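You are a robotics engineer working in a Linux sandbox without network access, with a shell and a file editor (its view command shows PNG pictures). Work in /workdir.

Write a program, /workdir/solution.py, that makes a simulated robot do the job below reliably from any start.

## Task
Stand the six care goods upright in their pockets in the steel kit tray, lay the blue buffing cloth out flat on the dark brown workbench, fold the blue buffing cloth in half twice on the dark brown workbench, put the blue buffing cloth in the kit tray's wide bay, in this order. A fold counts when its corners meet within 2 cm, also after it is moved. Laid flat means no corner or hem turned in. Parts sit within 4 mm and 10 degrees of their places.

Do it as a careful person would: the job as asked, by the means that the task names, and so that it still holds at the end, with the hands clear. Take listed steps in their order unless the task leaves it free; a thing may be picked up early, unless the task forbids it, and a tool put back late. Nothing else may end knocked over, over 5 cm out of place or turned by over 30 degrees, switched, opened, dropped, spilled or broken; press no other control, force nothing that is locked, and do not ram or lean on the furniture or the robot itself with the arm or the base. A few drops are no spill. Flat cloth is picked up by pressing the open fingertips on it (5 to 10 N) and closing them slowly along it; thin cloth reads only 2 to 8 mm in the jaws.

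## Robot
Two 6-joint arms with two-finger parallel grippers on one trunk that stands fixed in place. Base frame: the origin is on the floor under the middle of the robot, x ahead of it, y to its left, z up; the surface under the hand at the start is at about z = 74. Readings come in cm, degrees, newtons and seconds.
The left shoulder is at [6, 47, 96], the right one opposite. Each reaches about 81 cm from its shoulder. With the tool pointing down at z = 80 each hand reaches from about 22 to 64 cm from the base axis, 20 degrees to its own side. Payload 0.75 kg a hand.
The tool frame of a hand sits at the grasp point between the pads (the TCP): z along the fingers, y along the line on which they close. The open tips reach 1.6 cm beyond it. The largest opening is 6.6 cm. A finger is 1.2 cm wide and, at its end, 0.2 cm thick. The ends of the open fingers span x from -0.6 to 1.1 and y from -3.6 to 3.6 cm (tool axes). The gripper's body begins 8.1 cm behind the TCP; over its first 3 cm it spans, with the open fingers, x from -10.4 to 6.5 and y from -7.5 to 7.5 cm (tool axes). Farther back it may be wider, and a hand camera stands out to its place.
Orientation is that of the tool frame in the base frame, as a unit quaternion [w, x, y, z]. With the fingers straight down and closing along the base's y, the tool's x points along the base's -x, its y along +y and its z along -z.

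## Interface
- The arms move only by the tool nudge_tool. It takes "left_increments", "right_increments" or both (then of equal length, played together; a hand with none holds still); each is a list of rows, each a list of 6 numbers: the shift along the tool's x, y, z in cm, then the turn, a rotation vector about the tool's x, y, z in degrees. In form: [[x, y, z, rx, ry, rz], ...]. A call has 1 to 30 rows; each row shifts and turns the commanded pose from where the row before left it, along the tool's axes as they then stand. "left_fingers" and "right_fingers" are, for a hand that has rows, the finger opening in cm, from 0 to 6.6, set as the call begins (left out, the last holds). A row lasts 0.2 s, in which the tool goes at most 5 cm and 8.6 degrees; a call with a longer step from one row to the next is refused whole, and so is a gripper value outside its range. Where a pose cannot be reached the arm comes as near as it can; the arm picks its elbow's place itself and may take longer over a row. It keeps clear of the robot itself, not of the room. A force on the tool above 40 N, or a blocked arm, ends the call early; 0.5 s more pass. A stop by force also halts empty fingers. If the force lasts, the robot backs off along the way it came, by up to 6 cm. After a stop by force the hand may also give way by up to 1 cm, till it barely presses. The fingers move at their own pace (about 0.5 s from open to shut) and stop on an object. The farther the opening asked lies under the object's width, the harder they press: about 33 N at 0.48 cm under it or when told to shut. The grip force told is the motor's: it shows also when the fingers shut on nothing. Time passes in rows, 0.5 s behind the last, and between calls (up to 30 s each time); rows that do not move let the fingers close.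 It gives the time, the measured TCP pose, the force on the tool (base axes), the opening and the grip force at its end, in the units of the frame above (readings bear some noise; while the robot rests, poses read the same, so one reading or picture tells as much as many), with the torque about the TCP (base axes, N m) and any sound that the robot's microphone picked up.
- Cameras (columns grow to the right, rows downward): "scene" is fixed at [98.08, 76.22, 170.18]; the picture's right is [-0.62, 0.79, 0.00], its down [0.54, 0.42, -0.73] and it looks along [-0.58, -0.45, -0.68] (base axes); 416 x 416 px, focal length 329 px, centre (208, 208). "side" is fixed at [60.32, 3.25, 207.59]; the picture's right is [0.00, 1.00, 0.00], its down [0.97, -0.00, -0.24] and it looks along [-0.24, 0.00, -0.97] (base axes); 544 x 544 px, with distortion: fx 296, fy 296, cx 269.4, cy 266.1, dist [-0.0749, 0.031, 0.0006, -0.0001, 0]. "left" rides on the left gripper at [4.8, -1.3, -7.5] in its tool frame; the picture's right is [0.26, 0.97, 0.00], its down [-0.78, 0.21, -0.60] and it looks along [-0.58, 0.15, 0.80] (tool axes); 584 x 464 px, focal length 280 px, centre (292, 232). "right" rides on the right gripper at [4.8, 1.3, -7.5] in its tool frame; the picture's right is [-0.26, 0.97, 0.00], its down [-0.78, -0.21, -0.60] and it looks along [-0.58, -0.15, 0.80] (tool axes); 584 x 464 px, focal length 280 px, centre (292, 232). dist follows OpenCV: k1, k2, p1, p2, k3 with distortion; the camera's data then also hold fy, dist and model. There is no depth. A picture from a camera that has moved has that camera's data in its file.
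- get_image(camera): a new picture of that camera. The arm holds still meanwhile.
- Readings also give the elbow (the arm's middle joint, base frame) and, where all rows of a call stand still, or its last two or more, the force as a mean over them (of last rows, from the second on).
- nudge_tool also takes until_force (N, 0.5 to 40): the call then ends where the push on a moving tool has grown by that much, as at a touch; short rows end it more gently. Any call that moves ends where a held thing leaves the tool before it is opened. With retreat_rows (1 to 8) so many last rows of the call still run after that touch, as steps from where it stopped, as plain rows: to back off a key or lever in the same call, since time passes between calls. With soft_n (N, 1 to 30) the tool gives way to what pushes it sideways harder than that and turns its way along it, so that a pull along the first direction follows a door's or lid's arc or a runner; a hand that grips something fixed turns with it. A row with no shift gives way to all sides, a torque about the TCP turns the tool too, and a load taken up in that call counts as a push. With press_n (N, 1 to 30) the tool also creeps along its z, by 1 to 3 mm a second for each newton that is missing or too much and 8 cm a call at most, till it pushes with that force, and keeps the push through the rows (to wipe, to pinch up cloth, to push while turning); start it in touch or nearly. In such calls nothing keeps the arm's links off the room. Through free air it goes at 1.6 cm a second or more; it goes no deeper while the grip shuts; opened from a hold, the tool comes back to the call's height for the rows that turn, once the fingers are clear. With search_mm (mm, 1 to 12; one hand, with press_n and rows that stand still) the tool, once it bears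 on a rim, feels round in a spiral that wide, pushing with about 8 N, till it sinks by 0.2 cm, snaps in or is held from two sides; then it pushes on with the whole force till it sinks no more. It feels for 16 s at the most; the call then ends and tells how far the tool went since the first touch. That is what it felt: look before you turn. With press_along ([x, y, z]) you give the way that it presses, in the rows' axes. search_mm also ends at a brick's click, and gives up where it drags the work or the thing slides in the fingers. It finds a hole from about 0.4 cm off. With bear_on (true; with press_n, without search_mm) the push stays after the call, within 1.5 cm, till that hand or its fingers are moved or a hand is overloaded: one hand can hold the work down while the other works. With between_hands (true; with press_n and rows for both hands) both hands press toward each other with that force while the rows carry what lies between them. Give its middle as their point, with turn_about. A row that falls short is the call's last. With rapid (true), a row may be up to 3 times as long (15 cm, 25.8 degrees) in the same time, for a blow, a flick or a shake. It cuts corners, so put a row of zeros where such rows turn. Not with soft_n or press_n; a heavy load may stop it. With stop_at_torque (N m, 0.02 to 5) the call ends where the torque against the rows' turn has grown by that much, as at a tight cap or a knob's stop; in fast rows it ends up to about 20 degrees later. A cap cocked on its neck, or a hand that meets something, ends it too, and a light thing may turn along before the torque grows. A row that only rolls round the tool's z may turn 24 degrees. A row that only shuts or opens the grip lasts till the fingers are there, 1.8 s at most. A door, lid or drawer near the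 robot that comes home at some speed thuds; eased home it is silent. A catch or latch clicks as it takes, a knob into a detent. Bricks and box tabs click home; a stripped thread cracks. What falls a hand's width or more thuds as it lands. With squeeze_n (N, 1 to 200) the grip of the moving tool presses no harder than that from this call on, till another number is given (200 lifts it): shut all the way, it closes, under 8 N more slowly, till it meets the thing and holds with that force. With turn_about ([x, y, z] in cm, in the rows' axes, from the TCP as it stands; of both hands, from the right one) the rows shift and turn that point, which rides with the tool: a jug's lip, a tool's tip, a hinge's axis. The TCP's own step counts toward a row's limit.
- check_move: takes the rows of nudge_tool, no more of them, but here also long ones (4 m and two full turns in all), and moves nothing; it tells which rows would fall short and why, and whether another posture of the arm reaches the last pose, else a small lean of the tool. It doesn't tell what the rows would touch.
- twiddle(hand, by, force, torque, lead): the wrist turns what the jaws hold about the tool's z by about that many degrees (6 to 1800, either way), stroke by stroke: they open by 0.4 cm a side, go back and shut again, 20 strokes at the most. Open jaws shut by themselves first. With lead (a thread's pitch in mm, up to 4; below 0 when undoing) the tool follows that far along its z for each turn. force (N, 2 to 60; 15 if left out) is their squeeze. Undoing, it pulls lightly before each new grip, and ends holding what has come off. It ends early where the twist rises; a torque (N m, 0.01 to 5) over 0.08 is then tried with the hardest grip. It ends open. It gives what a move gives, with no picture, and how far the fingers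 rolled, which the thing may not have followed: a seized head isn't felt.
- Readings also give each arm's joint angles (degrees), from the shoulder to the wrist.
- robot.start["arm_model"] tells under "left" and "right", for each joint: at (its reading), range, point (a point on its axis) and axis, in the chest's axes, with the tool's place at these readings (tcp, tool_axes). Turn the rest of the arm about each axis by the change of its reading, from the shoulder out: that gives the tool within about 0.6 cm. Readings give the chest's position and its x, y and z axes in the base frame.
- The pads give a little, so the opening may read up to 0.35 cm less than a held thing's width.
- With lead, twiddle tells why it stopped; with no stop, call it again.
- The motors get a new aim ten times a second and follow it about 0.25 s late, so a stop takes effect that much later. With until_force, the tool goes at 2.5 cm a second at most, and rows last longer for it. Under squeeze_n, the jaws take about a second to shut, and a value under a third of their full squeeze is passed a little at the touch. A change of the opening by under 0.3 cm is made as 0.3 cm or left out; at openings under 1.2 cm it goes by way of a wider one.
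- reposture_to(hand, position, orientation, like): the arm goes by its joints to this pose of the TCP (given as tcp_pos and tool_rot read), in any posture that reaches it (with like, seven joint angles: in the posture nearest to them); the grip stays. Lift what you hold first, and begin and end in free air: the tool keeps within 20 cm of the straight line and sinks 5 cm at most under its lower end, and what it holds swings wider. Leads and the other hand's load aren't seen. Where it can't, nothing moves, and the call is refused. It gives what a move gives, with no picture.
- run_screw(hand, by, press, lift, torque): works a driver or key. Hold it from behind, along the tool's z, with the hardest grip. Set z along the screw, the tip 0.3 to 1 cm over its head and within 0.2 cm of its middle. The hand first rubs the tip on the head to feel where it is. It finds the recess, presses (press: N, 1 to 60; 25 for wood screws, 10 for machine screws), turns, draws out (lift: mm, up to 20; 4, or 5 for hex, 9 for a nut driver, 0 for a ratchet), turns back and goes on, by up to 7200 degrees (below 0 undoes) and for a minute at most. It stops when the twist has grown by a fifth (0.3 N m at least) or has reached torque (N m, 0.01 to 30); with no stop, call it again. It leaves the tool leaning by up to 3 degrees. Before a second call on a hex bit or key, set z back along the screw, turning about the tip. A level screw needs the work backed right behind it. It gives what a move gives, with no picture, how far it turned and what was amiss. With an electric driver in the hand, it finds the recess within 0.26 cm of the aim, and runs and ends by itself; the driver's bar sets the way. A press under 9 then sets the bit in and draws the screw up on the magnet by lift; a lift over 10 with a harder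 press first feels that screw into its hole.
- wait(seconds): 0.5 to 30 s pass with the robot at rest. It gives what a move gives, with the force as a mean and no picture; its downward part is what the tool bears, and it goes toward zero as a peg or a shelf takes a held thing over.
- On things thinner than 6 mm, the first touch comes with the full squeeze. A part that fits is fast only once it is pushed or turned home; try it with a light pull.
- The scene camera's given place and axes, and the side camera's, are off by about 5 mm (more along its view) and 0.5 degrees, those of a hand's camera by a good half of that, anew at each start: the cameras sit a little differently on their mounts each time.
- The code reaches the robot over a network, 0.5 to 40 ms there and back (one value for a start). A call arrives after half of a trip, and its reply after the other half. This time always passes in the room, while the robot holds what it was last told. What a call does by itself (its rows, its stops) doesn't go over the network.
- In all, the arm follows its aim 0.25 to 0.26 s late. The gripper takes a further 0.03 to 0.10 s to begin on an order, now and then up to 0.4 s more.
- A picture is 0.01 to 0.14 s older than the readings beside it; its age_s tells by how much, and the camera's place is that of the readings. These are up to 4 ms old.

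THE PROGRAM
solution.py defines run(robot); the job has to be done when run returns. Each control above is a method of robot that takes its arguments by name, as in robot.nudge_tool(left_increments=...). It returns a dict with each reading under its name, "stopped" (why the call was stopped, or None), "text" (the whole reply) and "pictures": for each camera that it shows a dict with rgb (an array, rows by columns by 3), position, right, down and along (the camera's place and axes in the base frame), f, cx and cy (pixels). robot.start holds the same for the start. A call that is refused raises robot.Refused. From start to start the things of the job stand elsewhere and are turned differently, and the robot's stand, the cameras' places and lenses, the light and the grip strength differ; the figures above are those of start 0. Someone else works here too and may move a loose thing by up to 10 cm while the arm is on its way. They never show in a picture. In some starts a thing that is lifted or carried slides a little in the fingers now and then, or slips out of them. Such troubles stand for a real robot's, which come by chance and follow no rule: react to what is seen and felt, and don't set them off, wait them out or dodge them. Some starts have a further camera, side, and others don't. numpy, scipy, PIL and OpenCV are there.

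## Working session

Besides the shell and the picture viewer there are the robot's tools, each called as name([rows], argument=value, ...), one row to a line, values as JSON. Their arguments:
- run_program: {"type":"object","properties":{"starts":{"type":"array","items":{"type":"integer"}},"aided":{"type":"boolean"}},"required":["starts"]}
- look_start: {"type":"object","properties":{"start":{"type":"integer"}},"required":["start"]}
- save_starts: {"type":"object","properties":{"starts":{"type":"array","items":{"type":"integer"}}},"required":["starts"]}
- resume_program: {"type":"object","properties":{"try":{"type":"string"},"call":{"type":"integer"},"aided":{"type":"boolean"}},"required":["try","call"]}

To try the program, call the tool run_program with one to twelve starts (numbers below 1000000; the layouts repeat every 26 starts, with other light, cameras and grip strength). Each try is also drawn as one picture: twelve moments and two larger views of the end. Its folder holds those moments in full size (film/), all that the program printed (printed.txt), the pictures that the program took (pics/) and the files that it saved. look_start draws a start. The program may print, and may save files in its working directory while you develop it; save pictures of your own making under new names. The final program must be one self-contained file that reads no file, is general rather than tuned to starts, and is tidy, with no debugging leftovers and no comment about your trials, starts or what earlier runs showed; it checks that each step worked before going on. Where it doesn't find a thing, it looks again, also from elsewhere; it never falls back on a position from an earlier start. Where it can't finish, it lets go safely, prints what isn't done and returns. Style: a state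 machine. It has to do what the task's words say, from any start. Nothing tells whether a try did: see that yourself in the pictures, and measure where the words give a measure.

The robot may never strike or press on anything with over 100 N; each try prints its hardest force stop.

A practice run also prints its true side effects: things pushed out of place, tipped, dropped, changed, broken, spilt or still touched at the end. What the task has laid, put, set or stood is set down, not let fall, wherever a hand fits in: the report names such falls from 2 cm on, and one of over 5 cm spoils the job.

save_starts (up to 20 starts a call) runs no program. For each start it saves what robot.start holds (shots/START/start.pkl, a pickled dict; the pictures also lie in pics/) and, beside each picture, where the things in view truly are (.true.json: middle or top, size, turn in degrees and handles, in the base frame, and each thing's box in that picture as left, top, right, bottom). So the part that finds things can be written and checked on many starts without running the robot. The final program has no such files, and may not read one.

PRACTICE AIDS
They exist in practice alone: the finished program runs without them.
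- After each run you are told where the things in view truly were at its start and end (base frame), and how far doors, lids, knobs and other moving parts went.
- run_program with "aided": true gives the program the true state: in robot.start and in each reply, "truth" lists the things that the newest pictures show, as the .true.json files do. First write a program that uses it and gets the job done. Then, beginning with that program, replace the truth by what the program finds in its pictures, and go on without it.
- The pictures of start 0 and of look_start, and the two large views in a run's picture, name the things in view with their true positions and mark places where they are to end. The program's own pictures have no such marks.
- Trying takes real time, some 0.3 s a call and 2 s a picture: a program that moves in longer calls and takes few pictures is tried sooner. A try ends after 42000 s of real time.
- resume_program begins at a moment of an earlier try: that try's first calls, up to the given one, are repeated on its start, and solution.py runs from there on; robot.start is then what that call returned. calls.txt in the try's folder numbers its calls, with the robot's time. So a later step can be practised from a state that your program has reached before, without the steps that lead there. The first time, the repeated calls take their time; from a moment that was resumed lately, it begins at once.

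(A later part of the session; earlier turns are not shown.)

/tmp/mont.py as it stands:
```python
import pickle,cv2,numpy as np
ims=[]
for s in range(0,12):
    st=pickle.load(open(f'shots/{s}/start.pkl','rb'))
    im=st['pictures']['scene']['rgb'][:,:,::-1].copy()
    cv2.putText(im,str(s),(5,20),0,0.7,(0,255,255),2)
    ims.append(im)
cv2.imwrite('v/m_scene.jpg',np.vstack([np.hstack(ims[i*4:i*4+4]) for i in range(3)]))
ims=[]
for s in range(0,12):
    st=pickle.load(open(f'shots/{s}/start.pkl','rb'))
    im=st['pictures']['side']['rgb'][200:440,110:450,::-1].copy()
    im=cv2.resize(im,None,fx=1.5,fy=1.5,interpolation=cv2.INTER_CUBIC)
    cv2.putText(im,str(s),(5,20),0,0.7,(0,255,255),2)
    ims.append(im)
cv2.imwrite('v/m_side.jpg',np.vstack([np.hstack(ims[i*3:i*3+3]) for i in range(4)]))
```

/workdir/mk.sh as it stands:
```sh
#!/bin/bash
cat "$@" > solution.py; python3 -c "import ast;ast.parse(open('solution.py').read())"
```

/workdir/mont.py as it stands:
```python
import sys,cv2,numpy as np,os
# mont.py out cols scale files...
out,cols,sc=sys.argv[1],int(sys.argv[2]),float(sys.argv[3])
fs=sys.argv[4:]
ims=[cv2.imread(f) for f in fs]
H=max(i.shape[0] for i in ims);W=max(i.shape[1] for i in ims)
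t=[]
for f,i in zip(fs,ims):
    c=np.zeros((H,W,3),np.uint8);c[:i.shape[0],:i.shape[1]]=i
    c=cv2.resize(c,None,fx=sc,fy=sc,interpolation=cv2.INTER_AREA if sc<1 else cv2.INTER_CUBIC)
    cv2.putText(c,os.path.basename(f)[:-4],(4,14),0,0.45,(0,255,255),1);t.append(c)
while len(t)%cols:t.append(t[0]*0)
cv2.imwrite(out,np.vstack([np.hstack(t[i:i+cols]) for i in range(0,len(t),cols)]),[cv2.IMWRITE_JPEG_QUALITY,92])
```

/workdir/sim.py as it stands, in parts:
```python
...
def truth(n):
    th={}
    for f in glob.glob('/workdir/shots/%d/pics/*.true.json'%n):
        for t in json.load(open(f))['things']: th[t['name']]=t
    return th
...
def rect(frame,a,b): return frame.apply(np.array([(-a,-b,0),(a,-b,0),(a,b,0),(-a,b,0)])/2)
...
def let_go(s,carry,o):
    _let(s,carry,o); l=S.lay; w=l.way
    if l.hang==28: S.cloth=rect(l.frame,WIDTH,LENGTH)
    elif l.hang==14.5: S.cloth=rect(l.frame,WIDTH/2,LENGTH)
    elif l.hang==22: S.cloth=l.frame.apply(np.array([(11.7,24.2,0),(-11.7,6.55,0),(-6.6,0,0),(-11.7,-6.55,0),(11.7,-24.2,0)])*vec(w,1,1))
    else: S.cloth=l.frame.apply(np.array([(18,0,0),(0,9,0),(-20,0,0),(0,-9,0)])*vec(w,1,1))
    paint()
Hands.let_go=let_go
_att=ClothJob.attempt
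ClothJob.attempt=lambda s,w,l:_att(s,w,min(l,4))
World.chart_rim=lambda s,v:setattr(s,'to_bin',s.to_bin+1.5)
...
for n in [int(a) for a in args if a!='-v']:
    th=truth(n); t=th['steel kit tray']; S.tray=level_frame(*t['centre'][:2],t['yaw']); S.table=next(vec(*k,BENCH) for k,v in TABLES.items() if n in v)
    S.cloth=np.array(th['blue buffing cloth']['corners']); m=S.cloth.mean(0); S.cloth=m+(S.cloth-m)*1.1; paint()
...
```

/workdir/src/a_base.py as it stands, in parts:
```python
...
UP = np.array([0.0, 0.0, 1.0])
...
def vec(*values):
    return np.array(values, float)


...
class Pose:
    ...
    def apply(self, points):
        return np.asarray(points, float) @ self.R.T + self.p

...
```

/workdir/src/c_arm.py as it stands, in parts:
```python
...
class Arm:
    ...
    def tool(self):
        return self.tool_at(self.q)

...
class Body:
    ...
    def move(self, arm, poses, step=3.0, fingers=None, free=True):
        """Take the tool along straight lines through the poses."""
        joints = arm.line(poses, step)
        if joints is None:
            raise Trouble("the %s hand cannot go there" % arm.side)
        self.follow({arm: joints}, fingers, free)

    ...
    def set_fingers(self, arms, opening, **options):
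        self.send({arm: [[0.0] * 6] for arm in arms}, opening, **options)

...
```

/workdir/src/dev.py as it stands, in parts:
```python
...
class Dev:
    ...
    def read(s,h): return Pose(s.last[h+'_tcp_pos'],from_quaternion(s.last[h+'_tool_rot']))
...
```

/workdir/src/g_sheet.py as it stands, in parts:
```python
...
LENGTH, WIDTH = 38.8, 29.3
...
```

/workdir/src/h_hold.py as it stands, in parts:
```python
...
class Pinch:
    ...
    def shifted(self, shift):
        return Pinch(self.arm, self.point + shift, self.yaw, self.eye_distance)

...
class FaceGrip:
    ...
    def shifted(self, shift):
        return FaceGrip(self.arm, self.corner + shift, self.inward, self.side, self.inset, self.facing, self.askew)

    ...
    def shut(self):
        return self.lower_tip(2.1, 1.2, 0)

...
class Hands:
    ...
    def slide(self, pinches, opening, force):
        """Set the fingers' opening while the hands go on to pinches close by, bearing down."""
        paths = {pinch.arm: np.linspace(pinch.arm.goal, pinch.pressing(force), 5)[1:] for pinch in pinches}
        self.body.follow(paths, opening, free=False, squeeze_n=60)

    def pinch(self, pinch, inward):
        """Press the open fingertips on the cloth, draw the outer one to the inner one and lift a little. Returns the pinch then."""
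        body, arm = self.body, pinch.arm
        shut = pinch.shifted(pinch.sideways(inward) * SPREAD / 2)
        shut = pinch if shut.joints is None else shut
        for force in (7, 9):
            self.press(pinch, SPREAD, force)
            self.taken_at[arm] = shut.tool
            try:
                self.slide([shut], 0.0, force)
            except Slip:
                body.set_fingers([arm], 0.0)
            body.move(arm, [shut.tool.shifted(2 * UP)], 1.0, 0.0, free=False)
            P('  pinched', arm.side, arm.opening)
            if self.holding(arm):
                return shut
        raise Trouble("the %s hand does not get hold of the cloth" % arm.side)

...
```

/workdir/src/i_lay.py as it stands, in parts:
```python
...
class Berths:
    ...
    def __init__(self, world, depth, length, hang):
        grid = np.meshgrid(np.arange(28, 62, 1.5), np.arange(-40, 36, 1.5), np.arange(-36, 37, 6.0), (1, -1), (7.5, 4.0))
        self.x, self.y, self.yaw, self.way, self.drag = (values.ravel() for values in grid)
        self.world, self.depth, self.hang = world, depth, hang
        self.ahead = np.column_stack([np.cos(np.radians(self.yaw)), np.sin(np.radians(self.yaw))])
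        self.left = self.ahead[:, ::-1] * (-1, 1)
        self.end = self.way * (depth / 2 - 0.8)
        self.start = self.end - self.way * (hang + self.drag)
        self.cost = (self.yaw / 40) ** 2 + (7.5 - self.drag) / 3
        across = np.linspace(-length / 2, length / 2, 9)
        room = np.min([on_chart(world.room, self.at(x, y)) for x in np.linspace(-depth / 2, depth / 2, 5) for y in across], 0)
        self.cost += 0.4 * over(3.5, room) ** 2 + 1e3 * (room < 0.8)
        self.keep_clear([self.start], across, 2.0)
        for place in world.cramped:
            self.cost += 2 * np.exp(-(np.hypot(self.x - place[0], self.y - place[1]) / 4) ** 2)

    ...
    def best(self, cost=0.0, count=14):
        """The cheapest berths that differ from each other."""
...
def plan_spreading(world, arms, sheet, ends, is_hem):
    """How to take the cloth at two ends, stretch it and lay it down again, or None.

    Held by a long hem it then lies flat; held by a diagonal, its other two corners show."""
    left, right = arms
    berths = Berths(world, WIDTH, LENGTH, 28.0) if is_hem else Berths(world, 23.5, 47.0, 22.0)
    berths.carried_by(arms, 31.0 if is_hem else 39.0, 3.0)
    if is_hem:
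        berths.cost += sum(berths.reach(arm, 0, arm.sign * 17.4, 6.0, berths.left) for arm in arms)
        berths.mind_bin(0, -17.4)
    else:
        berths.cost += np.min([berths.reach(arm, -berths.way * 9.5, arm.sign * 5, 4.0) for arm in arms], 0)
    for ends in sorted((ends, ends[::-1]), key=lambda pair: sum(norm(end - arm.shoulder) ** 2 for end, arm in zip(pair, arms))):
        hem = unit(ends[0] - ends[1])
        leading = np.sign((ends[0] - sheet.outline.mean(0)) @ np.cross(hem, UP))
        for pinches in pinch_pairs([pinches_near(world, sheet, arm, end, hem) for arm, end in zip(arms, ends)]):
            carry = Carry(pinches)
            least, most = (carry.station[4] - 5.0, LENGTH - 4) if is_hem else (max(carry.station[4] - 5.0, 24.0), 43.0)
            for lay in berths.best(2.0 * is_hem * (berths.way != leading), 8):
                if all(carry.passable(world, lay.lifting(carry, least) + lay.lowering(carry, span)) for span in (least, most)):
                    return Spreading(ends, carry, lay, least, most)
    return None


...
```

```bash
cd /workdir && python3 - <<'E'
import re
f='src/i_lay.py'; s=open(f).read()
s=s.replace("self.end = self.way * (depth / 2 - 0.8)","self.end = self.way * (depth / 2 - 1.6)")
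s=s.replace("berths.best(2.0 * is_hem * (berths.way != leading), 8)","berths.best(1e3 * (berths.way != leading) if is_hem else 2.0 * (berths.way < 0), 10)")
s=s.replace("""    Held by a long hem it then lies flat; held by a diagonal, its other two corners show.\"\"\"""","""    Held by a diagonal, its other two corners then show. Held by a long hem it lies flat, if it keeps the same face up.\"\"\"""")
open(f,'w').write(s)
f='src/h_hold.py'; s=open(f).read()
s=s.replace("""            try:
                self.slide([shut], 0.0, force)
            except Slip:
                body.set_fingers([arm], 0.0)
            body.move(arm, [shut.tool.shifted(2 * UP)], 1.0, 0.0, free=False)
""","""            with contextlib.suppress(Slip):
                self.slide([shut], 0.0, force)
            with contextlib.suppress(Slip):
                body.move(arm, [shut.tool.shifted(2 * UP)], 1.0, 0.0, free=False)
""")
open(f,'w').write(s)
E
head -30 src/a_base.py; sed -n 150,370p src/c_arm.py; cat allsim.sh cl.sh
```

```text
import collections
import copy
import functools
import itertools

import cv2
import numpy as np
from scipy import ndimage, optimize, spatial
from scipy.spatial.transform import Rotation

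UP = np.array([0.0, 0.0, 1.0])
BENCH = 74.0
TIP = 1.6
OPEN = 6.6


# ---------------------------------------------------------------- geometry

def vec(*values):
    return np.array(values, float)


def unit(v):
    v = np.asarray(v, float)
    return v / max(np.linalg.norm(v), 1e-9)


def norm(v):
    return float(np.linalg.norm(v))

    def row_to(self, aim):
        """The row that takes the command to the joint aim."""
        pose = self.model.forward(aim)
        step = self.command.inverse() @ pose
        self.command, self.aim = pose, aim
        return [float(v) for v in (*step.p, *turn_of(step.R))]

    def rows_along(self, joints):
        rows = []
        for q in joints:
            self.drift = np.clip(self.drift + (q - self.goal) / 0.15, -1, 1)
            self.goal = q
            rows.append(self.row_to(self.aim_for(q, self.drift)))
        return rows

    def line(self, poses, step, count=None, seed=None):
        """Joints along straight lines from the present goal through the poses, or None."""
        q = self.goal if seed is None else seed
        here, joints = self.tool_at(q), []
        for pose in poses:
            pieces = count or self.pieces(here, pose, step)
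            for share in np.arange(1, pieces + 1) / pieces:
                q, before = self.joints_for(here.toward(pose, share), q), q
                if q is None or np.abs(q - before).max() > 40:
                    return None
                joints.append(q)
            here = pose
        return joints

    @staticmethod
    def pieces(here, there, step):
        twist = here.twist_to(there)
        return max(1, int(np.ceil(max(norm(twist[:3]) / step, norm(twist[3:]) / min(7.0, 3.5 * step)))))

    def sweep(self, q, seed=None):
        """Joints along a straight line in joint space, in steps that a row allows."""
        start = self.goal if seed is None else seed
        probes = [self.model.forward(start + (q - start) * share) for share in np.linspace(0, 1, 7)]
        count = 6 * max(norm(a.twist_to(b)[:3]) / 3.8 for a, b in zip(probes, probes[1:]))
        count = int(np.ceil(max(count, 6 * max(norm(a.twist_to(b)[3:]) / 7 for a, b in zip(probes, probes[1:])), 1)))
        return [start + (q - start) * share for share in np.arange(1, count + 1) / count]


class Body:
    """The robot: moves of one or both arms, grips and pictures."""

    def __init__(self, robot):
        self.robot = robot
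        self.left, self.right = Arm("left", robot.start), Arm("right", robot.start)
        self.arms = (self.left, self.right)
        self.fixed_cameras = [name for name in ("side", "scene") if name in robot.start["pictures"]]
        self.bench_tints = {}

    def other(self, arm):
        return self.right if arm is self.left else self.left

    def note(self, reply):
        for arm in self.arms:
            arm.note(reply)

    def synchronise(self, arm, lift=0.0):
        """Make the command a known pose again, close to where the arm stands."""
        for rise in (lift, lift + 1.5, lift + 4.0):
            q = arm.model.inverse(arm.read.shifted(rise * UP), arm.q)
            if q is None:
                continue
            aim = arm.aim_for(q, np.zeros(6))
            pose = arm.model.forward(aim)
            like = np.insert(aim, 2, 0.0).tolist()
            try:
                self.note(self.robot.reposture_to(hand=arm.side, position=pose.p.tolist(),
                                                  orientation=to_quaternion(pose.R), like=like))
            except self.robot.Refused:
                continue
            arm.command, arm.aim, arm.goal, arm.drift = pose, aim, q, np.zeros(6)
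            return
        arm.goal, arm.drift = arm.q.copy(), np.zeros(6)
        arm.aim = arm.aim_for(arm.q, arm.drift)
        arm.command = arm.model.forward(arm.aim)

    def send(self, rows, fingers=None, **options):
        """Play rows, given for each arm, together; raises Slip if a call ends early."""
        length = max(len(own) for own in rows.values())
        for first in range(0, length, 30):
            call = dict(options)
            for arm, own in rows.items():
                call[arm.side + "_increments"] = (own + [[0.0] * 6] * (length - len(own)))[first:first + 30]
                if fingers is not None:
                    call[arm.side + "_fingers"] = float(fingers)
            try:
                reply = self.robot.nudge_tool(**call)
                self.note(reply)
                stopped = reply["stopped"] or next((key for key in reply if "out of reach" in key), None)
            except self.robot.Refused as refusal:
                stopped = str(refusal)
            if stopped:
                for arm in rows:
                    self.synchronise(arm, 0.5)
                raise Slip(stopped)

    def follow(self, joints, fingers=None, free=True, **options):
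        """Take each arm along its list of joint readings."""
        before = {arm: arm.q for arm in joints}
        self.send({arm: arm.rows_along(path) for arm, path in joints.items()}, fingers, **options)
        if free:
            for arm in joints:
                arm.learn_give(np.abs(arm.q - before[arm]) > 1.5)

    def move(self, arm, poses, step=3.0, fingers=None, free=True):
        """Take the tool along straight lines through the poses."""
        joints = arm.line(poses, step)
        if joints is None:
            raise Trouble("the %s hand cannot go there" % arm.side)
        self.follow({arm: joints}, fingers, free)

    def move_both(self, poses, step=3.0, fingers=None, free=True):
        """Take several tools along straight lines through their poses, in step with each other."""
        joints = {arm: [arm.goal] for arm in poses}
        for stage in zip(*poses.values()):
            count = max(arm.pieces(arm.tool_at(joints[arm][-1]), pose, step) for arm, pose in zip(poses, stage))
            for arm, pose in zip(poses, stage):
                part = arm.line([pose], step, count, joints[arm][-1])
                if part is None:
                    raise Trouble("the %s hand cannot go there" % arm.side)
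                joints[arm] += part
        self.follow({arm: path[1:] for arm, path in joints.items()}, fingers, free)

    def travel(self, arm, q, clear=87.0, fingers=None):
        """Swing the arm by its joints to q, raising it on the way so that the gripper stays above `clear`."""
        lowest = lambda joints: arm.tool_at(joints).apply(GRIPPER)[:, 2].min()
        clear = min(clear, lowest(arm.goal) - 0.3, lowest(q) - 0.3)
        for raised in (0, 6, 12, 18, 26, 36):
            middle = (arm.goal + q) / 2 - vec(0, raised, 0, 0, 0, 0)
            path = arm.sweep(middle) + arm.sweep(q, middle) if raised else arm.sweep(q)
            if min(lowest(joints) for joints in path) >= clear:
                break
        self.follow({arm: path}, fingers)

    def park(self, arm):
        """Take the hand up and out to its own side."""
        pose = Pose(vec(24, 66 * arm.sign, 106), pointing_down(45 * arm.sign))
        if norm(arm.tool.p - pose.p) > 5:
            self.rise(arm)
            self.travel(arm, arm.joints_for(pose, np.zeros(6)))

    def rise(self, arm, clear=85.0):
        """Lift the hand straight up until the whole gripper is above `clear`."""
        tool = arm.tool_at(arm.goal)
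        lacking = clear - tool.apply(GRIPPER)[:, 2].min()
        if lacking > 0.5:
            joints = arm.line([tool.shifted(lacking * UP)], 2.5) or arm.sweep(arm.goal - vec(0, lacking * 1.2, 0, 0, 0, 0))
            self.follow({arm: joints}, free=False)

    def settle(self, arms, tolerance, tries=4):
        """Work against friction until each tool is within `tolerance` of its goal."""
        for _ in range(tries):
            rows = {}
            for arm in arms:
                miss = arm.goal - arm.q
                if norm(arm.tool.apply([0, 0, 3]) - arm.tool_at(arm.goal).apply([0, 0, 3])) > tolerance:
                    turned = (np.abs(miss) > 0.12) & (miss * arm.drift < 0)
                    wanted = np.where(turned, np.sign(miss), arm.drift)
                    aim = arm.aim + np.clip(miss, -3, 3) * 0.9 + 0.6 * arm.give[:, 1] * (wanted - arm.drift)
                    arm.drift = wanted
                    rows[arm] = [arm.row_to(aim)]
            if not rows:
                return
            self.send(rows)

    def fingers(self, arms, opening, **options):
        """Open or shut the fingers, with the joints eased first so that the jolt does not move them on."""
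        for arm in arms:
            arm.drift = np.zeros(6)
        self.send({arm: [arm.row_to(arm.aim_for(arm.goal, arm.drift))] for arm in arms})
        self.set_fingers(arms, opening, **options)

    def set_fingers(self, arms, opening, **options):
        self.send({arm: [[0.0] * 6] for arm in arms}, opening, **options)

    def wait(self, seconds):
        self.note(self.robot.wait(seconds=seconds))

    def picture(self, camera):
        view = View(self.robot.get_image(camera=camera)["pictures"][camera])
        tints = self.bench_tints.setdefault(camera, [])
        if len(tints) < 12:
            tints += [tint for tint in [view.measure_bench()] if tint is not None]
        if tints:
            view.bench_tint = np.median(tints, axis=0)
        return view

    def look(self, arm):
        """A picture from a hand's camera at its calibrated pose, with the fingers masked."""
        view = self.picture(arm.side)
        view.q = arm.q.copy()
        view.pose = arm.camera_at(arm.q)[0]
        tool = arm.tool
        for side in (-1, 1):
            view.hide(tool.apply(finger_points(side, arm.opening)), 18 if arm.mount is arm.given_mount else 6)
        return view


def fit_mount(arm, views):
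    """The camera's true place on the gripper, from the open fingers' outline in several pictures."""
    view = copy.copy(views[0])
    brightest = np.percentile([v.shade for v in views], 80, axis=0).astype(np.float32)
    points, tangents, outward = finger_edges(OPEN)
    fault = np.zeros(6)
    for reach in (24, 14, 8, 4, 3):
        view.pose = arm.given_mount.moved(fault)
        pixels, normals = view.normals(points, tangents, outward)
        steps, values = profiles(brightest, pixels, normals, reach + 1)
        offsets, found = peaks(steps[1:-1], values[:, 2:] - values[:, :-2], 0.05, 0.4, np.diff(np.exp(values))[:, 1:])
        edges = pixels + offsets[:, None] * normals

        def misses(x):
            seen = view.pixels(arm.given_mount.moved(x).local(points))
            return ((seen - edges) * normals).sum(1)[found] / (reach / 4)

        fault = robust_fit(misses, fault, spread(0.3, 0.3, 0.4, 0.3, 0.3, 0.3))[0]
    return arm.given_mount.moved(fault)
#!/bin/bash
(timeout 560 python3 -u sim.py 0 1 2 3 4 5 6 7 8 9 10 11 12 > /tmp/s1.txt 2>&1 & timeout 560 python3 -u sim.py 13 14 15 16 17 18 19 20 21 22 23 24 25 > /tmp/s2.txt 2>&1; wait)
cat /tmp/s1.txt /tmp/s2.txt | sed 's/array//g; s/  */ /g' | grep -E "${1:-^==|END|ARMS|Error}" | sed "s/'//g; s/flat, first fold, second fold, bay/ALL/; s/table.*//" | tr '\n' ' ' | sed 's/== layout/\n/g' | cut -c1-${2:-170}
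#!/bin/bash
# cl.sh RUN [pattern] [width]: cloth log
for d in runs/$1_start*; do echo "== $d"; sed -n '/KEPT chart_bench\|REVIVED/,$p' $d/out.txt | grep -E "${2:-TRUE decide|shape|VERDICT|GATE|TROUBLE|STOPPED|PULL|FINAL|END|real}" | sed 's/array//g; s/  */ /g; s/\[\[.*\]\] gaps/gaps/; s/TRUE decide //' | cut -c1-${3:-110}; done
```

```bash
cd /workdir && sed -i 's/^import collections$/import collections\nimport contextlib/' src/a_base.py && python3 - <<'E'
f='sim.py'; s=open(f).read()
s=s.replace("    if l.hang==28: S.cloth=rect(l.frame,WIDTH,LENGTH)\n","""    if l.hang==28:
        S.cloth=rect(l.frame,WIDTH,LENGTH); S.hems+=1
        if S.hems==1:
            a,b=WIDTH/2,LENGTH/2; S.cloth=l.frame.apply(np.array([(-a,-b,0),(a-4,-b,0),(a,4-b,0),(a,b-4,0),(a-4,b,0),(-a,b,0)])*vec(w,1,1))
""")
s=s.replace("th=truth(n); t=","S.hems=0; th=truth(n); t=").replace("min(l,4)","min(l,5)")
open(f,'w').write(s)
E
(timeout 500 python3 -u sim.py 3 4 5 24 > /tmp/s1.txt 2>&1 & timeout 500 python3 -u sim.py 0 9 13 20 > /tmp/s2.txt 2>&1; wait); cat /tmp/s1.txt /tmp/s2.txt | sed 's/array//g; s/  */ /g' | grep -v why | sed 's/\[(.*)\] lay/lay/' | cut -c1-150
```

```text
== layout 3 tray [41.6 50.3] 177 table [ 60. -10.5]
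 plan [33.8 20. ] [52.8 1.8] lay [46. 3.5] -6 1 hang 22.0 cost 0.6
ARMS MEET 1.0
ARMS MEET 1.0
 plan [60.14 26. ] [33.8 -1.95] lay [41.5 0.5] 0 -1 hang 28.0 cost 1.9
 plan [56.2 19.8] [ 56.2 -18.6] lay [44.5 14. ] -6 1 hang 28.0 cost 3.1
FOLD1 lay [ 37. -23.5] 0 1 cost 7.8
FOLD2 [ 29.6 -42.8] [29.6 -4. ] -90 -10 0.0
STOW [29.6 -4. ] 90 0 9.0 way 1 [14.8 19.4]
END ['flat', 'first fold', 'second fold', 'bay'] {'spread': 3, 'first fold': 1, 'second fold': 1, 'stow': 1} calls 178 sim 342 cpu 11
== layout 4 tray [36.5 26.9] 171 table [ 55. -35.5]
 plan [28. -3.8] [ 47.4 -22.4] lay [ 35.5 -14.5] 0 -1 hang 22.0 cost 2.4
TROUBLE cramped [ 35.4 -14.4 74. ]
 plan [24.2 9.4] [ 24.2 -38.2] lay [ 35.5 -22. ] 0 -1 hang 22.0 cost 2.8
TROUBLE cramped [ 35.4 -22. 74. ]
 plan [24.2 1.8] [ 24.2 -45.8] lay [ 40. -14.5] -6 1 hang 22.0 cost 3.0
 plan [54.14 8. ] [ 27.8 -19.95] lay [ 41.5 -10. ] 12 -1 hang 28.0 cost 1.3
 plan [51.82 11.78] [ 59.6 -26. ] lay [41.5 -8.5] -6 1 hang 28.0 cost 6.1
FOLD1 lay [ 40. -26.5] 6 1 cost 4.1
FOLD2 [ 34.77 -46.65] [30.55 -7.94] -90 10 0.0
STOW [30.56 -7.95] 90 0 19.0 way 1 [14.86 19.7 ]
END ['flat', 'first fold', 'second fold', 'bay'] {'spread': 5, 'first fold': 1, 'second fold': 1, 'stow': 1} calls 227 sim 428 cpu 13
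== layout 5 tray [43.8 53. ] -93 table [ 65. -10.5]
TROUBLE cramped [47.32 15.43 74. ]
PULL [([58.6, 8.2, 74. ])] left [52. 5.] 1
 plan [68. 12.2] [34.4 -3. ] lay [46. 0.5] 0 1 hang 22.0 cost 0.1
 plan [57.74 24.2 ] [34.63 -6.23] lay [47.5 0.5] 0 -1 hang 28.0 cost 2.4
 plan [62.2 19.8] [ 62.2 -18.6] lay [46. 0.5] 0 1 hang 28.0 cost 2.6
FOLD1 lay [ 40. -25.] 0 1 cost 7.1
FOLD2 [ 32.6 -44.4] [32.6 -5.6] -90 -10 0.0
STOW [32.6 -5.6] 90 0 18.0 way 1 [14.8 19.4]
END ['flat', 'first fold', 'second fold', 'bay'] {'spread': 4, 'pull': 1, 'first fold': 1, 'second fold': 1, 'stow': 1} calls 191 sim 373 cpu 10
== layout 24 tray [32.7 21.2] 94 table [ 50. -40.5]
 plan [ 29.4 -11.6] [ 53. -27.4] lay [ 37. -20.5] -6 -1 hang 22.0 cost 4.4
 plan [28.17 4.17] [ 47.8 -28.28] lay [ 47.5 -11.5] 18 1 hang 28.0 cost 9.4
 plan [27.6 2.35] [ 40. -34.4] lay [ 41.5 -14.5] 12 -1 hang 28.0 cost 1.5
FOLD1 lay [ 38.5 -29.5] 0 1 cost 6.7
FOLD2 [ 31.2 -48.8] [ 31.2 -10. ] -90 0 0.0
STOW [ 31.2 -10. ] 90 0 28.0 way 1 [14.6 19.4]
END ['flat', 'first fold', 'second fold', 'bay'] {'spread': 3, 'first fold': 1, 'second fold': 1, 'stow': 1} calls 167 sim 312 cpu 10
== layout 0 tray [37.7 28.3] -89 table [ 60. -30.5]
 plan [39.4 2.4] [ 59.4 -15.2] lay [ 43. -13.] 0 1 hang 22.0 cost 1.3
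ARMS MEET 0.4
ARMS MEET 0.8
 plan [31.6 -6.25] [ 54.4 -36.8] lay [41.5 -7. ] 0 -1 hang 28.0 cost 2.3
 plan [56.2 12.11] [ 56.11 -26.2 ] lay [43. -7.] 0 1 hang 28.0 cost 3.6
FOLD1 lay [ 38.5 -25. ] 12 -1 cost 2.9
FOLD2 [ 49.84 -42.42] [41.66 -4.33] -90 10 0.0
STOW [41.68 -4.37] 90 0 14.0 way 1 [14.79 19.88]
END ['flat', 'first fold', 'second fold', 'bay'] {'spread': 3, 'first fold': 1, 'second fold': 1, 'stow': 1} calls 168 sim 326 cpu 9
== layout 9 tray [37.7 30.6] -90 table [ 60. -20.5]
 plan [30.4 4.2] [56.4 -5. ] lay [ 43. -10.] 0 1 hang 22.0 cost 1.1
 plan [31.6 -3.25] [ 54.78 -33.6 ] lay [41.5 -5.5] 0 -1 hang 28.0 cost 1.9
 plan [56.17 13.8 ] [ 56.2 -24.57] lay [41.5 -5.5] 0 1 hang 28.0 cost 4.0
FOLD1 lay [ 35.5 -22. ] 0 -1 cost 6.1
FOLD2 [ 42.8 -41.4] [42.8 -2.6] -90 -10 0.0
STOW [42.8 -2.6] 90 0 9.0 way -1 [14.6 19.4]
END ['flat', 'first fold', 'second fold', 'bay'] {'spread': 3, 'first fold': 1, 'second fold': 1, 'stow': 1} calls 170 sim 343 cpu 9
== layout 13 tray [32.7 28.5] -92 table [ 55. -35.5]
 plan [27. -7.8] [ 48.4 -24.2] lay [ 35.5 -13. ] 0 -1 hang 22.0 cost 2.4
TROUBLE cramped [ 35.4 -13. 74. ]
 plan [24.2 10.8] [ 24.2 -36.8] lay [ 35.5 -20.5] 0 -1 hang 22.0 cost 2.7
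TROUBLE cramped [ 35.4 -20.4 74. ]
 plan [24.2 3.4] [ 24.2 -44.2] lay [ 40. -14.5] -6 1 hang 22.0 cost 3.0
 plan [54.14 8. ] [ 27.8 -19.95] lay [ 43. -10.] 18 -1 hang 28.0 cost 0.9
 plan [50.8 13. ] [ 62.8 -23.92] lay [46. -7.] 18 1 hang 28.0 cost 3.5
FOLD1 lay [ 37. -25.] 6 -1 cost 3.6
FOLD2 [ 46.46 -43.61] [42.24 -4.91] -90 0 0.0
STOW [42.21 -4.91] 90 0 16.0 way 1 [14.86 19.7 ]
END ['flat', 'first fold', 'second fold', 'bay'] {'spread': 5, 'first fold': 1, 'second fold': 1, 'stow': 1} calls 228 sim 429 cpu 13
== layout 20 tray [38. 33.4] -90 table [ 60. -30.5]
 plan [26.8 -8.4] [ 54. -16.6] lay [ 44.5 -10. ] -6 1 hang 22.0 cost 1.1
 plan [33.8 -2.05] [ 53.43 -34.57] lay [44.5 -2.5] 6 -1 hang 28.0 cost 1.4
 plan [56.93 18.2 ] [ 61.2 -19.99] lay [44.5 -2.5] 0 1 hang 28.0 cost 2.1
FOLD1 lay [ 38.5 -25. ] 12 -1 cost 2.9
FOLD2 [ 49.84 -42.42] [41.66 -4.33] -90 10 0.0
STOW [41.68 -4.37] 90 0 14.0 way 1 [14.79 19.88]
END ['flat', 'first fold', 'second fold', 'bay'] {'spread': 3, 'first fold': 1, 'second fold': 1, 'stow': 1} calls 174 sim 337 cpu 9
```

```bash
cd /workdir && sed -i 's/else 2.0 \* (berths.way < 0), 10)/else 7.0 * (berths.way < 0), 10)/' src/i_lay.py && ./mk.sh src/[a-k]_*.py src/dev3.py && echo "goods=0,gate=1,once=1,real=850" > opts.txt
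```

```text
(no output)
```

run_program(starts=[3,8,9,20], aided=true)

```text
start 3: the program ran to its end; ended at 509 s after 269 calls; force stops 0; side effects: none; picture: runs/123_start3/film.png
truly, at the start (base frame, cm): steel kit tray middle [41.6, 50.3, 75.4], turned 177.0 degrees; polish bottle middle [72.2, 30.2, 78.4], turned -132.0 degrees; wax jar middle [66.9, 23.3, 76.0], turned -173.0 degrees; buffing bar middle [62.7, 61.3, 77.1], turned 64.0 degrees; buffing bar middle [54.7, 25.8, 77.1], turned 13.0 degrees; scouring block middle [67.2, 43.8, 76.3], turned -131.0 degrees; hand brush middle [61.5, 32.6, 76.5], turned -6.0 degrees; blue buffing cloth middle [41.3, 8.2, 76.2], its own corners [[43.1, 2.5, 74.2], [51.8, 2.3, 74.1], [44.2, 1.3, 76.5], [34.8, 19.5, 75.3]], 21% lying open; dark brown workbench top [60.0, -10.5, 74.0], turned -90.0 degrees; kit tray's wide bay top [38.1, 50.5, 74.4], turned 177.0 degrees; washer middle [70.8, -14.7, 76.0], turned -90.0 degrees; sleeve nut middle [72.8, -12.5, 76.3], turned 36.0 degrees
truly, at the end (base frame, cm): steel kit tray middle [41.6, 50.3, 75.4], turned 177.0 degrees; polish bottle middle [72.2, 30.2, 78.4], turned -132.0 degrees; wax jar middle [66.9, 23.3, 76.0], turned -173.0 degrees; buffing bar middle [62.7, 61.3, 77.1], turned 64.0 degrees; buffing bar middle [54.7, 25.8, 77.1], turned 13.0 degrees; scouring block middle [67.2, 43.8, 76.3], turned -131.0 degrees; hand brush middle [61.5, 32.6, 76.5], turned -6.0 degrees; blue buffing cloth middle [33.6, 0.1, 74.8], its own corners [[25.0, -15.8, 74.6], [51.9, -14.2, 74.2], [29.7, 0.4, 74.1], [31.8, 20.6, 74.3]], 52% lying open; dark brown workbench top [60.0, -10.5, 74.0], turned -90.0 degrees; kit tray's wide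 bay top [38.1, 50.5, 74.4], turned 177.0 degrees

start 8: the program ran to its end; ended at 404 s after 211 calls; force stops 0; side effects: none; picture: runs/123_start8/film.png
truly, at the start (base frame, cm): steel kit tray middle [37.6, 47.5, 75.4], turned -89.0 degrees; polish bottle middle [54.3, 23.2, 78.4], turned 166.0 degrees; wax jar middle [55.6, 37.6, 76.0], turned 89.0 degrees; buffing bar middle [53.6, 65.0, 77.1], turned 12.0 degrees; buffing bar middle [55.9, 50.7, 77.1], turned -41.0 degrees; scouring block middle [70.3, 45.2, 76.3], turned 179.0 degrees; hand brush middle [70.1, 21.1, 76.5], turned -117.0 degrees; blue buffing cloth middle [37.8, 14.9, 76.3], its own corners [[40.1, 8.5, 74.2], [49.2, 8.1, 74.1], [39.8, 8.2, 77.2], [29.9, 25.4, 74.1]], 20% lying open; dark brown workbench top [60.0, -10.5, 74.0], turned -90.0 degrees; kit tray's wide bay top [37.7, 44.0, 74.4], turned -89.0 degrees
truly, at the end (base frame, cm): steel kit tray middle [37.6, 47.5, 75.4], turned -89.0 degrees; polish bottle middle [54.3, 23.2, 78.4], turned 166.0 degrees; wax jar middle [55.6, 37.6, 76.0], turned 89.0 degrees; buffing bar middle [53.6, 65.0, 77.1], turned 12.0 degrees; buffing bar middle [55.9, 50.7, 77.1], turned -41.0 degrees; scouring block middle [70.3, 45.2, 76.3], turned 179.0 degrees; hand brush middle [70.1, 21.1, 76.5], turned -117.0 degrees; blue buffing cloth middle [32.2, -24.9, 74.3], its own corners [[38.2, -45.0, 74.1], [38.4, -44.5, 74.2], [39.3, -5.1, 74.2], [39.0, -5.2, 74.1]], 49% lying open; dark brown workbench top [60.0, -10.5, 74.0], turned -90.0 degrees; kit tray's wide bay top [37.7, 44.0, 74.4], turned -89.0 degrees

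start 9: the program ran to its end; ended at 560 s after 281 calls; force stops 0; side effects: none; picture: runs/123_start9/film.png
truly, at the start (base frame, cm): steel kit tray middle [37.7, 30.6, 75.4], turned -90.0 degrees; polish bottle middle [58.1, 51.8, 78.4], turned -51.0 degrees; wax jar middle [66.2, 19.2, 76.0], turned 170.0 degrees; buffing bar middle [59.6, 37.8, 77.1], turned -96.0 degrees; buffing bar middle [75.8, 47.4, 77.1], turned 123.0 degrees; scouring block middle [58.9, 43.6, 76.3], turned 135.0 degrees; hand brush middle [54.4, 17.9, 76.5], turned -58.0 degrees; blue buffing cloth middle [44.3, -0.5, 76.3], its own corners [[46.8, -5.8, 74.1], [55.5, -4.8, 74.1], [48.4, -5.9, 78.7], [31.8, 4.2, 74.1]], 21% lying open; dark brown workbench top [60.0, -20.5, 74.0], turned -90.0 degrees; kit tray's wide bay top [37.7, 27.1, 74.4], turned -90.0 degrees; sleeve nut middle [88.9, 34.0, 93.5], turned -90.0 degrees; washer middle [89.9, 34.0, 93.0], turned -90.0 degrees
truly, at the end (base frame, cm): steel kit tray middle [37.7, 30.6, 75.4], turned -90.0 degrees; polish bottle middle [58.1, 51.8, 78.4], turned -51.0 degrees; wax jar middle [66.2, 19.2, 76.0], turned 170.0 degrees; buffing bar middle [59.6, 37.8, 77.1], turned -96.0 degrees; buffing bar middle [75.8, 47.4, 77.1], turned 123.0 degrees; scouring block middle [58.9, 43.6, 76.3], turned 135.0 degrees; hand brush middle [54.4, 17.9, 76.5], turned -58.0 degrees; blue buffing cloth middle [35.3, -22.6, 74.4], its own corners [[41.0, -1.9, 74.1], [39.1, -3.1, 74.1], [41.1, -42.4, 74.3], [44.1, -41.0, 74.1]], 52% lying open; dark brown workbench top [60.0, -20.5, 74.0], turned -90.0 degrees; kit tray's wide bay top [37.7, 27.1, 74.4], turned -90.0 degrees

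start 20: the program ran to its end; ended at 484 s after 265 calls; force stops 0; side effects: none; picture: runs/123_start20/film.png
truly, at the start (base frame, cm): steel kit tray middle [38.0, 33.4, 75.4], turned -90.0 degrees; polish bottle middle [55.5, 28.5, 78.4], turned 39.0 degrees; wax jar middle [64.7, 12.3, 76.0], turned 86.0 degrees; buffing bar middle [73.6, 42.4, 77.1], turned 46.0 degrees; buffing bar middle [73.8, 32.1, 77.1], turned 169.0 degrees; scouring block middle [74.5, 19.5, 76.3], turned 27.0 degrees; hand brush middle [58.5, 37.3, 76.5], turned -103.0 degrees; blue buffing cloth middle [40.9, -12.1, 76.5], its own corners [[43.7, -18.1, 74.1], [53.2, -16.0, 74.1], [44.9, -17.9, 78.3], [28.1, -6.3, 74.2]], 19% lying open; dark brown workbench top [60.0, -30.5, 74.0], turned -90.0 degrees; kit tray's wide bay top [37.9, 29.9, 74.4], turned -90.0 degrees
truly, at the end (base frame, cm): steel kit tray middle [38.0, 33.4, 75.4], turned -90.0 degrees; polish bottle middle [55.5, 28.5, 78.4], turned 39.0 degrees; wax jar middle [64.7, 12.3, 76.0], turned 86.0 degrees; buffing bar middle [73.6, 42.4, 77.1], turned 46.0 degrees; buffing bar middle [73.8, 32.1, 77.1], turned 169.0 degrees; scouring block middle [74.5, 19.5, 76.3], turned 27.0 degrees; hand brush middle [58.5, 37.3, 76.5], turned -103.0 degrees; blue buffing cloth middle [44.0, -9.0, 74.2], its own corners [[39.5, -32.8, 74.3], [59.6, -16.9, 74.1], [48.5, 15.4, 74.1], [22.8, 2.0, 74.1]], 97% lying open; dark brown workbench top [60.0, -30.5, 74.0], turned -90.0 degrees; kit tray's wide bay top [37.9, 29.9, 74.4], turned -90.0 degrees
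```

```bash
cd /workdir; ./cl.sh 123 'TRUE decide|shape|VERDICT|GATE|TROUBLE|STOPPED|PULL|FINAL|END|real|SPREAD|iron|FOLD| plan' 130 | sed 's/\[(.*)\] lay/lay/' | grep -v VERDICT; python3 mont.py v/a.jpg 7 0.9 runs/123_start3/sheet_*.jpg runs/123_start8/sheet_*.jpg runs/123_start9/sheet_*.jpg runs/123_start20/sheet_*.jpg; ls runs/123_start*/sheet*| wc -l
```

```text
== runs/123_start20
[63 144s] open 0.19 top 80.4 gaps [ 4.4 9.5 9.7 19.6 20.8 26.9] level 26.9
[63 144s] shape [12.92 26.35] [12.07 3.67]
[63 144s] SPREAD area 224 []
[63 144s] plan [28. -7.8] [ 53. -16.4] lay [41.5 -8.5] 0 1 hang 22.0 c
[95 190s] iron 2
[108 215s] open 0.39 top 77.3 gaps [13.8 17.6 18.4 29.6 34.4 42.4] level 42.4
[108 215s] shape [17.19 42.02] [8.19 6.85]
[108 215s] SPREAD area 454 [(4.4, ([ 39., -23.]), ([57., 6.])), (4.6, ([ 39., -23.]), ([49., 10.])), (6.1, ([ 49., -32.]), ([57., 
[108 215s] plan [56.6 6.4] [ 39.23 -22.83] lay [44.5 -8.5] 24 -1 hang
[130 254s] iron 1
[145 279s] open 0.78 top 76.8 gaps [13.6 27.7 37.3 39.7 39.7 46. ] level 46.0
[145 279s] shape [27.86 39.74] [5.43 2.38]
[145 279s] SPREAD area 902 [(1.6, ([31., 13.]), ([ 60., -14.]))]
[145 279s] plan [30.99 12.59] [ 60. -14.17] lay [41.5 -4. ] -6 1 han
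[166 316s] iron 2
[180 338s] open 0.95 top 76.2 gaps [26.8 28.4 33.1 38.8 41.7 48.5] level 48.5
[180 338s] shape [29.35 40.01] [1.46 1.91]
[180 338s] SPREAD area 1102 [(1.8, ([59., 12.]), ([ 54., -22.])), (2.3, ([ 26., -22.]), ([32., 17.])), (4.3, ([59., 12.]), ([ 47.,
[180 338s] plan [58.8 12.35] [ 53.8 -22.15] lay [41.5 -4. ] -6 1 hang
[213 387s] iron 2
[230 419s] open 0.95 top 75.5 gaps [25.4 28.6 33.2 39. 40.9 48.6] level 48.6
[230 419s] shape [29.57 39.86] [1.76 1.83]
[230 419s] SPREAD area 1094 [(1.6, ([ 28., -25.]), ([29., 14.])), (2.7, ([57., 13.]), ([ 55., -21.])), (6.1, ([29., 14.]), ([57., 
[230 419s] plan [28.73 13.53] [ 27.92 -25.12] lay [44.5 -8.5] 24 -1 h
[251 456s] iron 1
[264 478s] open 0.97 top 75.5 gaps [25.6 29. 34.2 38.6 41.4 49. ] level 49.0
[264 478s] shape [29.57 39.72] [0.58 2.85]
[265 484s] END [] {'spread': 5}
[265 484s] real 864.2392044067383
== runs/123_start3
[65 156s] open 0.21 top 79.8 gaps [ 2.8 8. 8.7 18.9 20.5 24.2] level 24.2
[65 156s] shape [14.02 24.56] [12.07 5.36]
[65 156s] SPREAD area 226 []
[65 156s] plan [30.6 16.2] [51.4 2.8] lay [41.5 -5.5] 0 1 hang 22.0 cost 
[67 160s] TROUBLE spread the cloth does not lie as it was seen
[73 166s] open 0.21 top 79.8 gaps [ 2.8 8. 8.7 18.9 20.5 24.2] level 24.2
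[73 166s] shape [15.49 24.14] [12.03 4.31]
[73 166s] SPREAD area 240 []
[73 166s] plan [30.4 17.2] [50.8 3. ] lay [41.5 -5.5] 0 1 hang 22.0 cos
[101 206s] iron 2
[118 238s] open 0.59 top 76.6 gaps [15.1 17.1 29.4 29.8 34.4 34.6] level 34.6
[118 238s] shape [29.88 36.6 ] [7.28 7.86]
[118 238s] SPREAD area 715 [(3.7, ([ 28., -11.]), ([50., 18.])), (3.7, ([ 28., -11.]), ([52., 17.])), (6.2, ([ 28., -11.]), ([ 54.
[118 238s] plan [49.96 17.6 ] [ 28.42 -11.02] lay [41.5 0.5] -6 -1 ha
[142 278s] iron 2
[157 307s] open 0.54 top 77.0 gaps [20.7 24.4 28.9 33.7 37.5 37.8] level 37.8
[157 307s] shape [28.98 38.59] [7.41 6.58]
[157 307s] SPREAD area 659 [(5.1, ([20., 7.]), ([ 53., -12.])), (6.3, ([ 24., -17.]), ([38., 18.]))]
[157 307s] plan [37.6 18.38] [ 24.23 -16.83] lay [41.5 0.5] -6 -1 han
[180 345s] iron 2
[195 374s] open 0.51 top 77.4 gaps [18.5 18.6 26.2 27.7 37. 37.5] level 37.5
[195 374s] shape [27.47 38.29] [8.59 7.12]
[195 374s] SPREAD area 588 [(5.7, ([ 24., -16.]), ([32., 21.]))]
[195 374s] plan [32. 21.31] [ 23.8 -15.97] lay [41.5 0.5] -6 -1 hang
[219 413s] iron 2
[234 441s] open 0.52 top 77.1 gaps [16.7 20.3 27. 27.4 37. 39.2] level 39.2
[234 441s] shape [27.17 38.64] [10.61 4.3 ]
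[234 441s] SPREAD area 612 [(4.8, ([ 25., -17.]), ([32., 21.]))]
[234 441s] plan [32. 21.18] [ 25.15 -16.95] lay [41.5 0.5] -6 -1 han
[253 476s] iron 2
[268 504s] open 0.52 top 77.6 gaps [16.9 20.3 26.6 27. 37. 40.2] level 40.2
[268 504s] shape [27.13 38.3 ] [10.56 4.39]
[269 509s] END [] {'spread': 6, 'trouble': 1}
[269 509s] real 857.0496888160706
== runs/123_start8
[68 156s] open 0.2 top 80.9 gaps [ 3. 9.1 9.9 19.7 20.1 25.9] level 25.9
[68 156s] shape [14.4 27.32] [10.76 5.68]
[68 156s] SPREAD area 242 []
[68 156s] plan [27.2 25. ] [48.8 8. ] lay [41.5 -7. ] 0 1 hang 22.0 cos
[90 197s] iron 2
[105 224s] open 0.41 top 77.8 gaps [20. 20. 20.1 21.6 30. 40.2] level 40.2
[105 224s] shape [18.68 37.9 ] [8.09 4.38]
[105 224s] SPREAD area 468 []
[105 224s] plan [41.8 9.2] [ 52.4 -29.4] lay [41.5 -7. ] 0 1 hang 22.0 c
[128 261s] iron 1
[141 282s] open 0.55 top 76.7 gaps [16.2 24.1 26.7 35.8 38.5 46.7] level 46.7
[141 282s] shape [23.54 46.1 ] [6.02 8.91]
[141 282s] SPREAD area 644 [(2.0, ([ 33., -16.]), ([50., 17.])), (2.0, ([ 33., -16.]), ([54., 16.])), (4.1, ([ 33., -16.]), ([53.,
[141 282s] plan [50.37 17.37] [ 32.8 -16.29] lay [41.5 -1. ] -6 -1 
[165 320s] iron 2
[179 341s] open 0.97 top 75.4 gaps [27.6 29.2 39.3 39.6 48.6 48.6] level 48.6
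[179 341s] shape [29.97 40.07] [0.86 0.74]
[179 341s] FOLD1 lay [ 31. -25.] 0 -1 cost 2.7
[199 381s] TROUBLE fold_once right hand out of reach, approached as far as the arm can
[210 399s] open 0.49 top 76.5 gaps [ 0.3 0.5 39.3 39.4 39.8 39.9] level 39.9
[210 399s] shape [15.32 40.07] [7.78 1.34]
[211 404s] END [] {'spread': 3, 'first fold': 1, 'trouble': 1}
[211 404s] real 747.6683690547943
== runs/123_start9
[58 131s] open 0.21 top 80.1 gaps [ 4.9 8.5 8.8 18. 20. 25.4] level 25.4
[58 131s] shape [14.87 24.66] [11.79 5.58]
[58 131s] SPREAD area 253 []
[58 131s] plan [30.6 2.8] [55.4 -4.4] lay [ 44.5 -13. ] -6 1 hang 22.0
[76 163s] TROUBLE spread the cloth has left the fingers
[86 186s] open 0.3 top 80.0 gaps [ 4.6 13.5 14.6 15.7 26.9 30. ] level 30.0
[86 186s] shape [14.28 33.34] [9.91 3.45]
[86 186s] SPREAD area 335 []
[86 186s] plan [52. 3.8] [ 30.4 -21.6] lay [ 44.5 -13. ] -6 1 hang 
[106 221s] iron 1
[120 244s] open 0.42 top 78.4 gaps [14.2 20.9 22.2 29.9 34.2 35.2] level 35.2
[120 244s] shape [20.15 36.7 ] [7.17 4.56]
[120 244s] SPREAD area 512 [(4.7, ([ 39., -26.]), ([58., 3.])), (5.5, ([ 39., -26.]), ([52., 2.])), (6.8, ([ 39., -26.]), ([61., -
[120 244s] plan [58.14 3. ] [ 38.8 -26.17] lay [41.5 -8.5] 0 -1 han
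[141 282s] iron 2
[156 308s] open 0.56 top 78.5 gaps [ 3.7 25.4 33.8 34.9 35.5 35.6] level 35.5
[156 308s] shape [27.31 33.48] [6.64 7.41]
[156 308s] SPREAD area 658 [(6.0, ([ 27., -26.]), ([23., 8.]))]
[156 308s] TROUBLE cramped [35.27 -6.17 74. ]
[156 308s] TROUBLE cramped [35.27 -6.17 74. ]
[156 308s] PULL [([ 52.4, -17.8, 74. ])] right [47.5 -7. ] 1
[175 351s] open 0.56 top 77.6 gaps [19.4 19.8 22.5 24.2 36.6 43.4] level 43.4
[175 351s] shape [24.92 40.05] [8.74 2.66]
[175 351s] SPREAD area 676 [(4.7, ([ 41., -21.]), ([26., 12.]))]
[175 351s] plan [26.2 11.66] [ 41.4 -21.2] lay [43. -7.] -6 -1 hang 28.0 c
[199 390s] iron 1
[215 420s] open 0.93 top 76.4 gaps [25. 26.4 37.4 37.5 43.3 47.4] level 47.4
[215 420s] shape [28.89 39.69] [1.56 1.36]
[215 420s] SPREAD area 1090 [(1.7, ([57., 9.]), ([ 49., -29.])), (3.0, ([ 23., -23.]), ([33., 13.])), (3.1, ([ 23., -23.]), ([30.,
[215 420s] plan [57.34 9.06] [ 48.83 -28.77] lay [43. -7.] -6 1 han
[237 464s] iron 2
[252 493s] open 0.93 top 75.7 gaps [26.7 27.2 38.5 38.7 46.2 48. ] level 48.0
[252 493s] shape [28.74 40.02] [1.08 0.76]
[252 493s] FOLD1 lay [ 35.5 -22. ] 6 -1 cost 4.7
[280 555s] open 0.52 top 76.8 gaps [ 2.2 3.3 38.2 39.2 39.4 40.5] level 40.5
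[280 555s] shape [15.84 40.71] [7.57 1.37]
[280 555s] shape [15.84 40.71] [0.82 1.37]
[280 555s] GATE strip
[281 560s] END [] {'spread': 6, 'trouble': 1, 'pull': 1, 'first fold': 1}
[281 560s] real 1054.6581392288208
26
```

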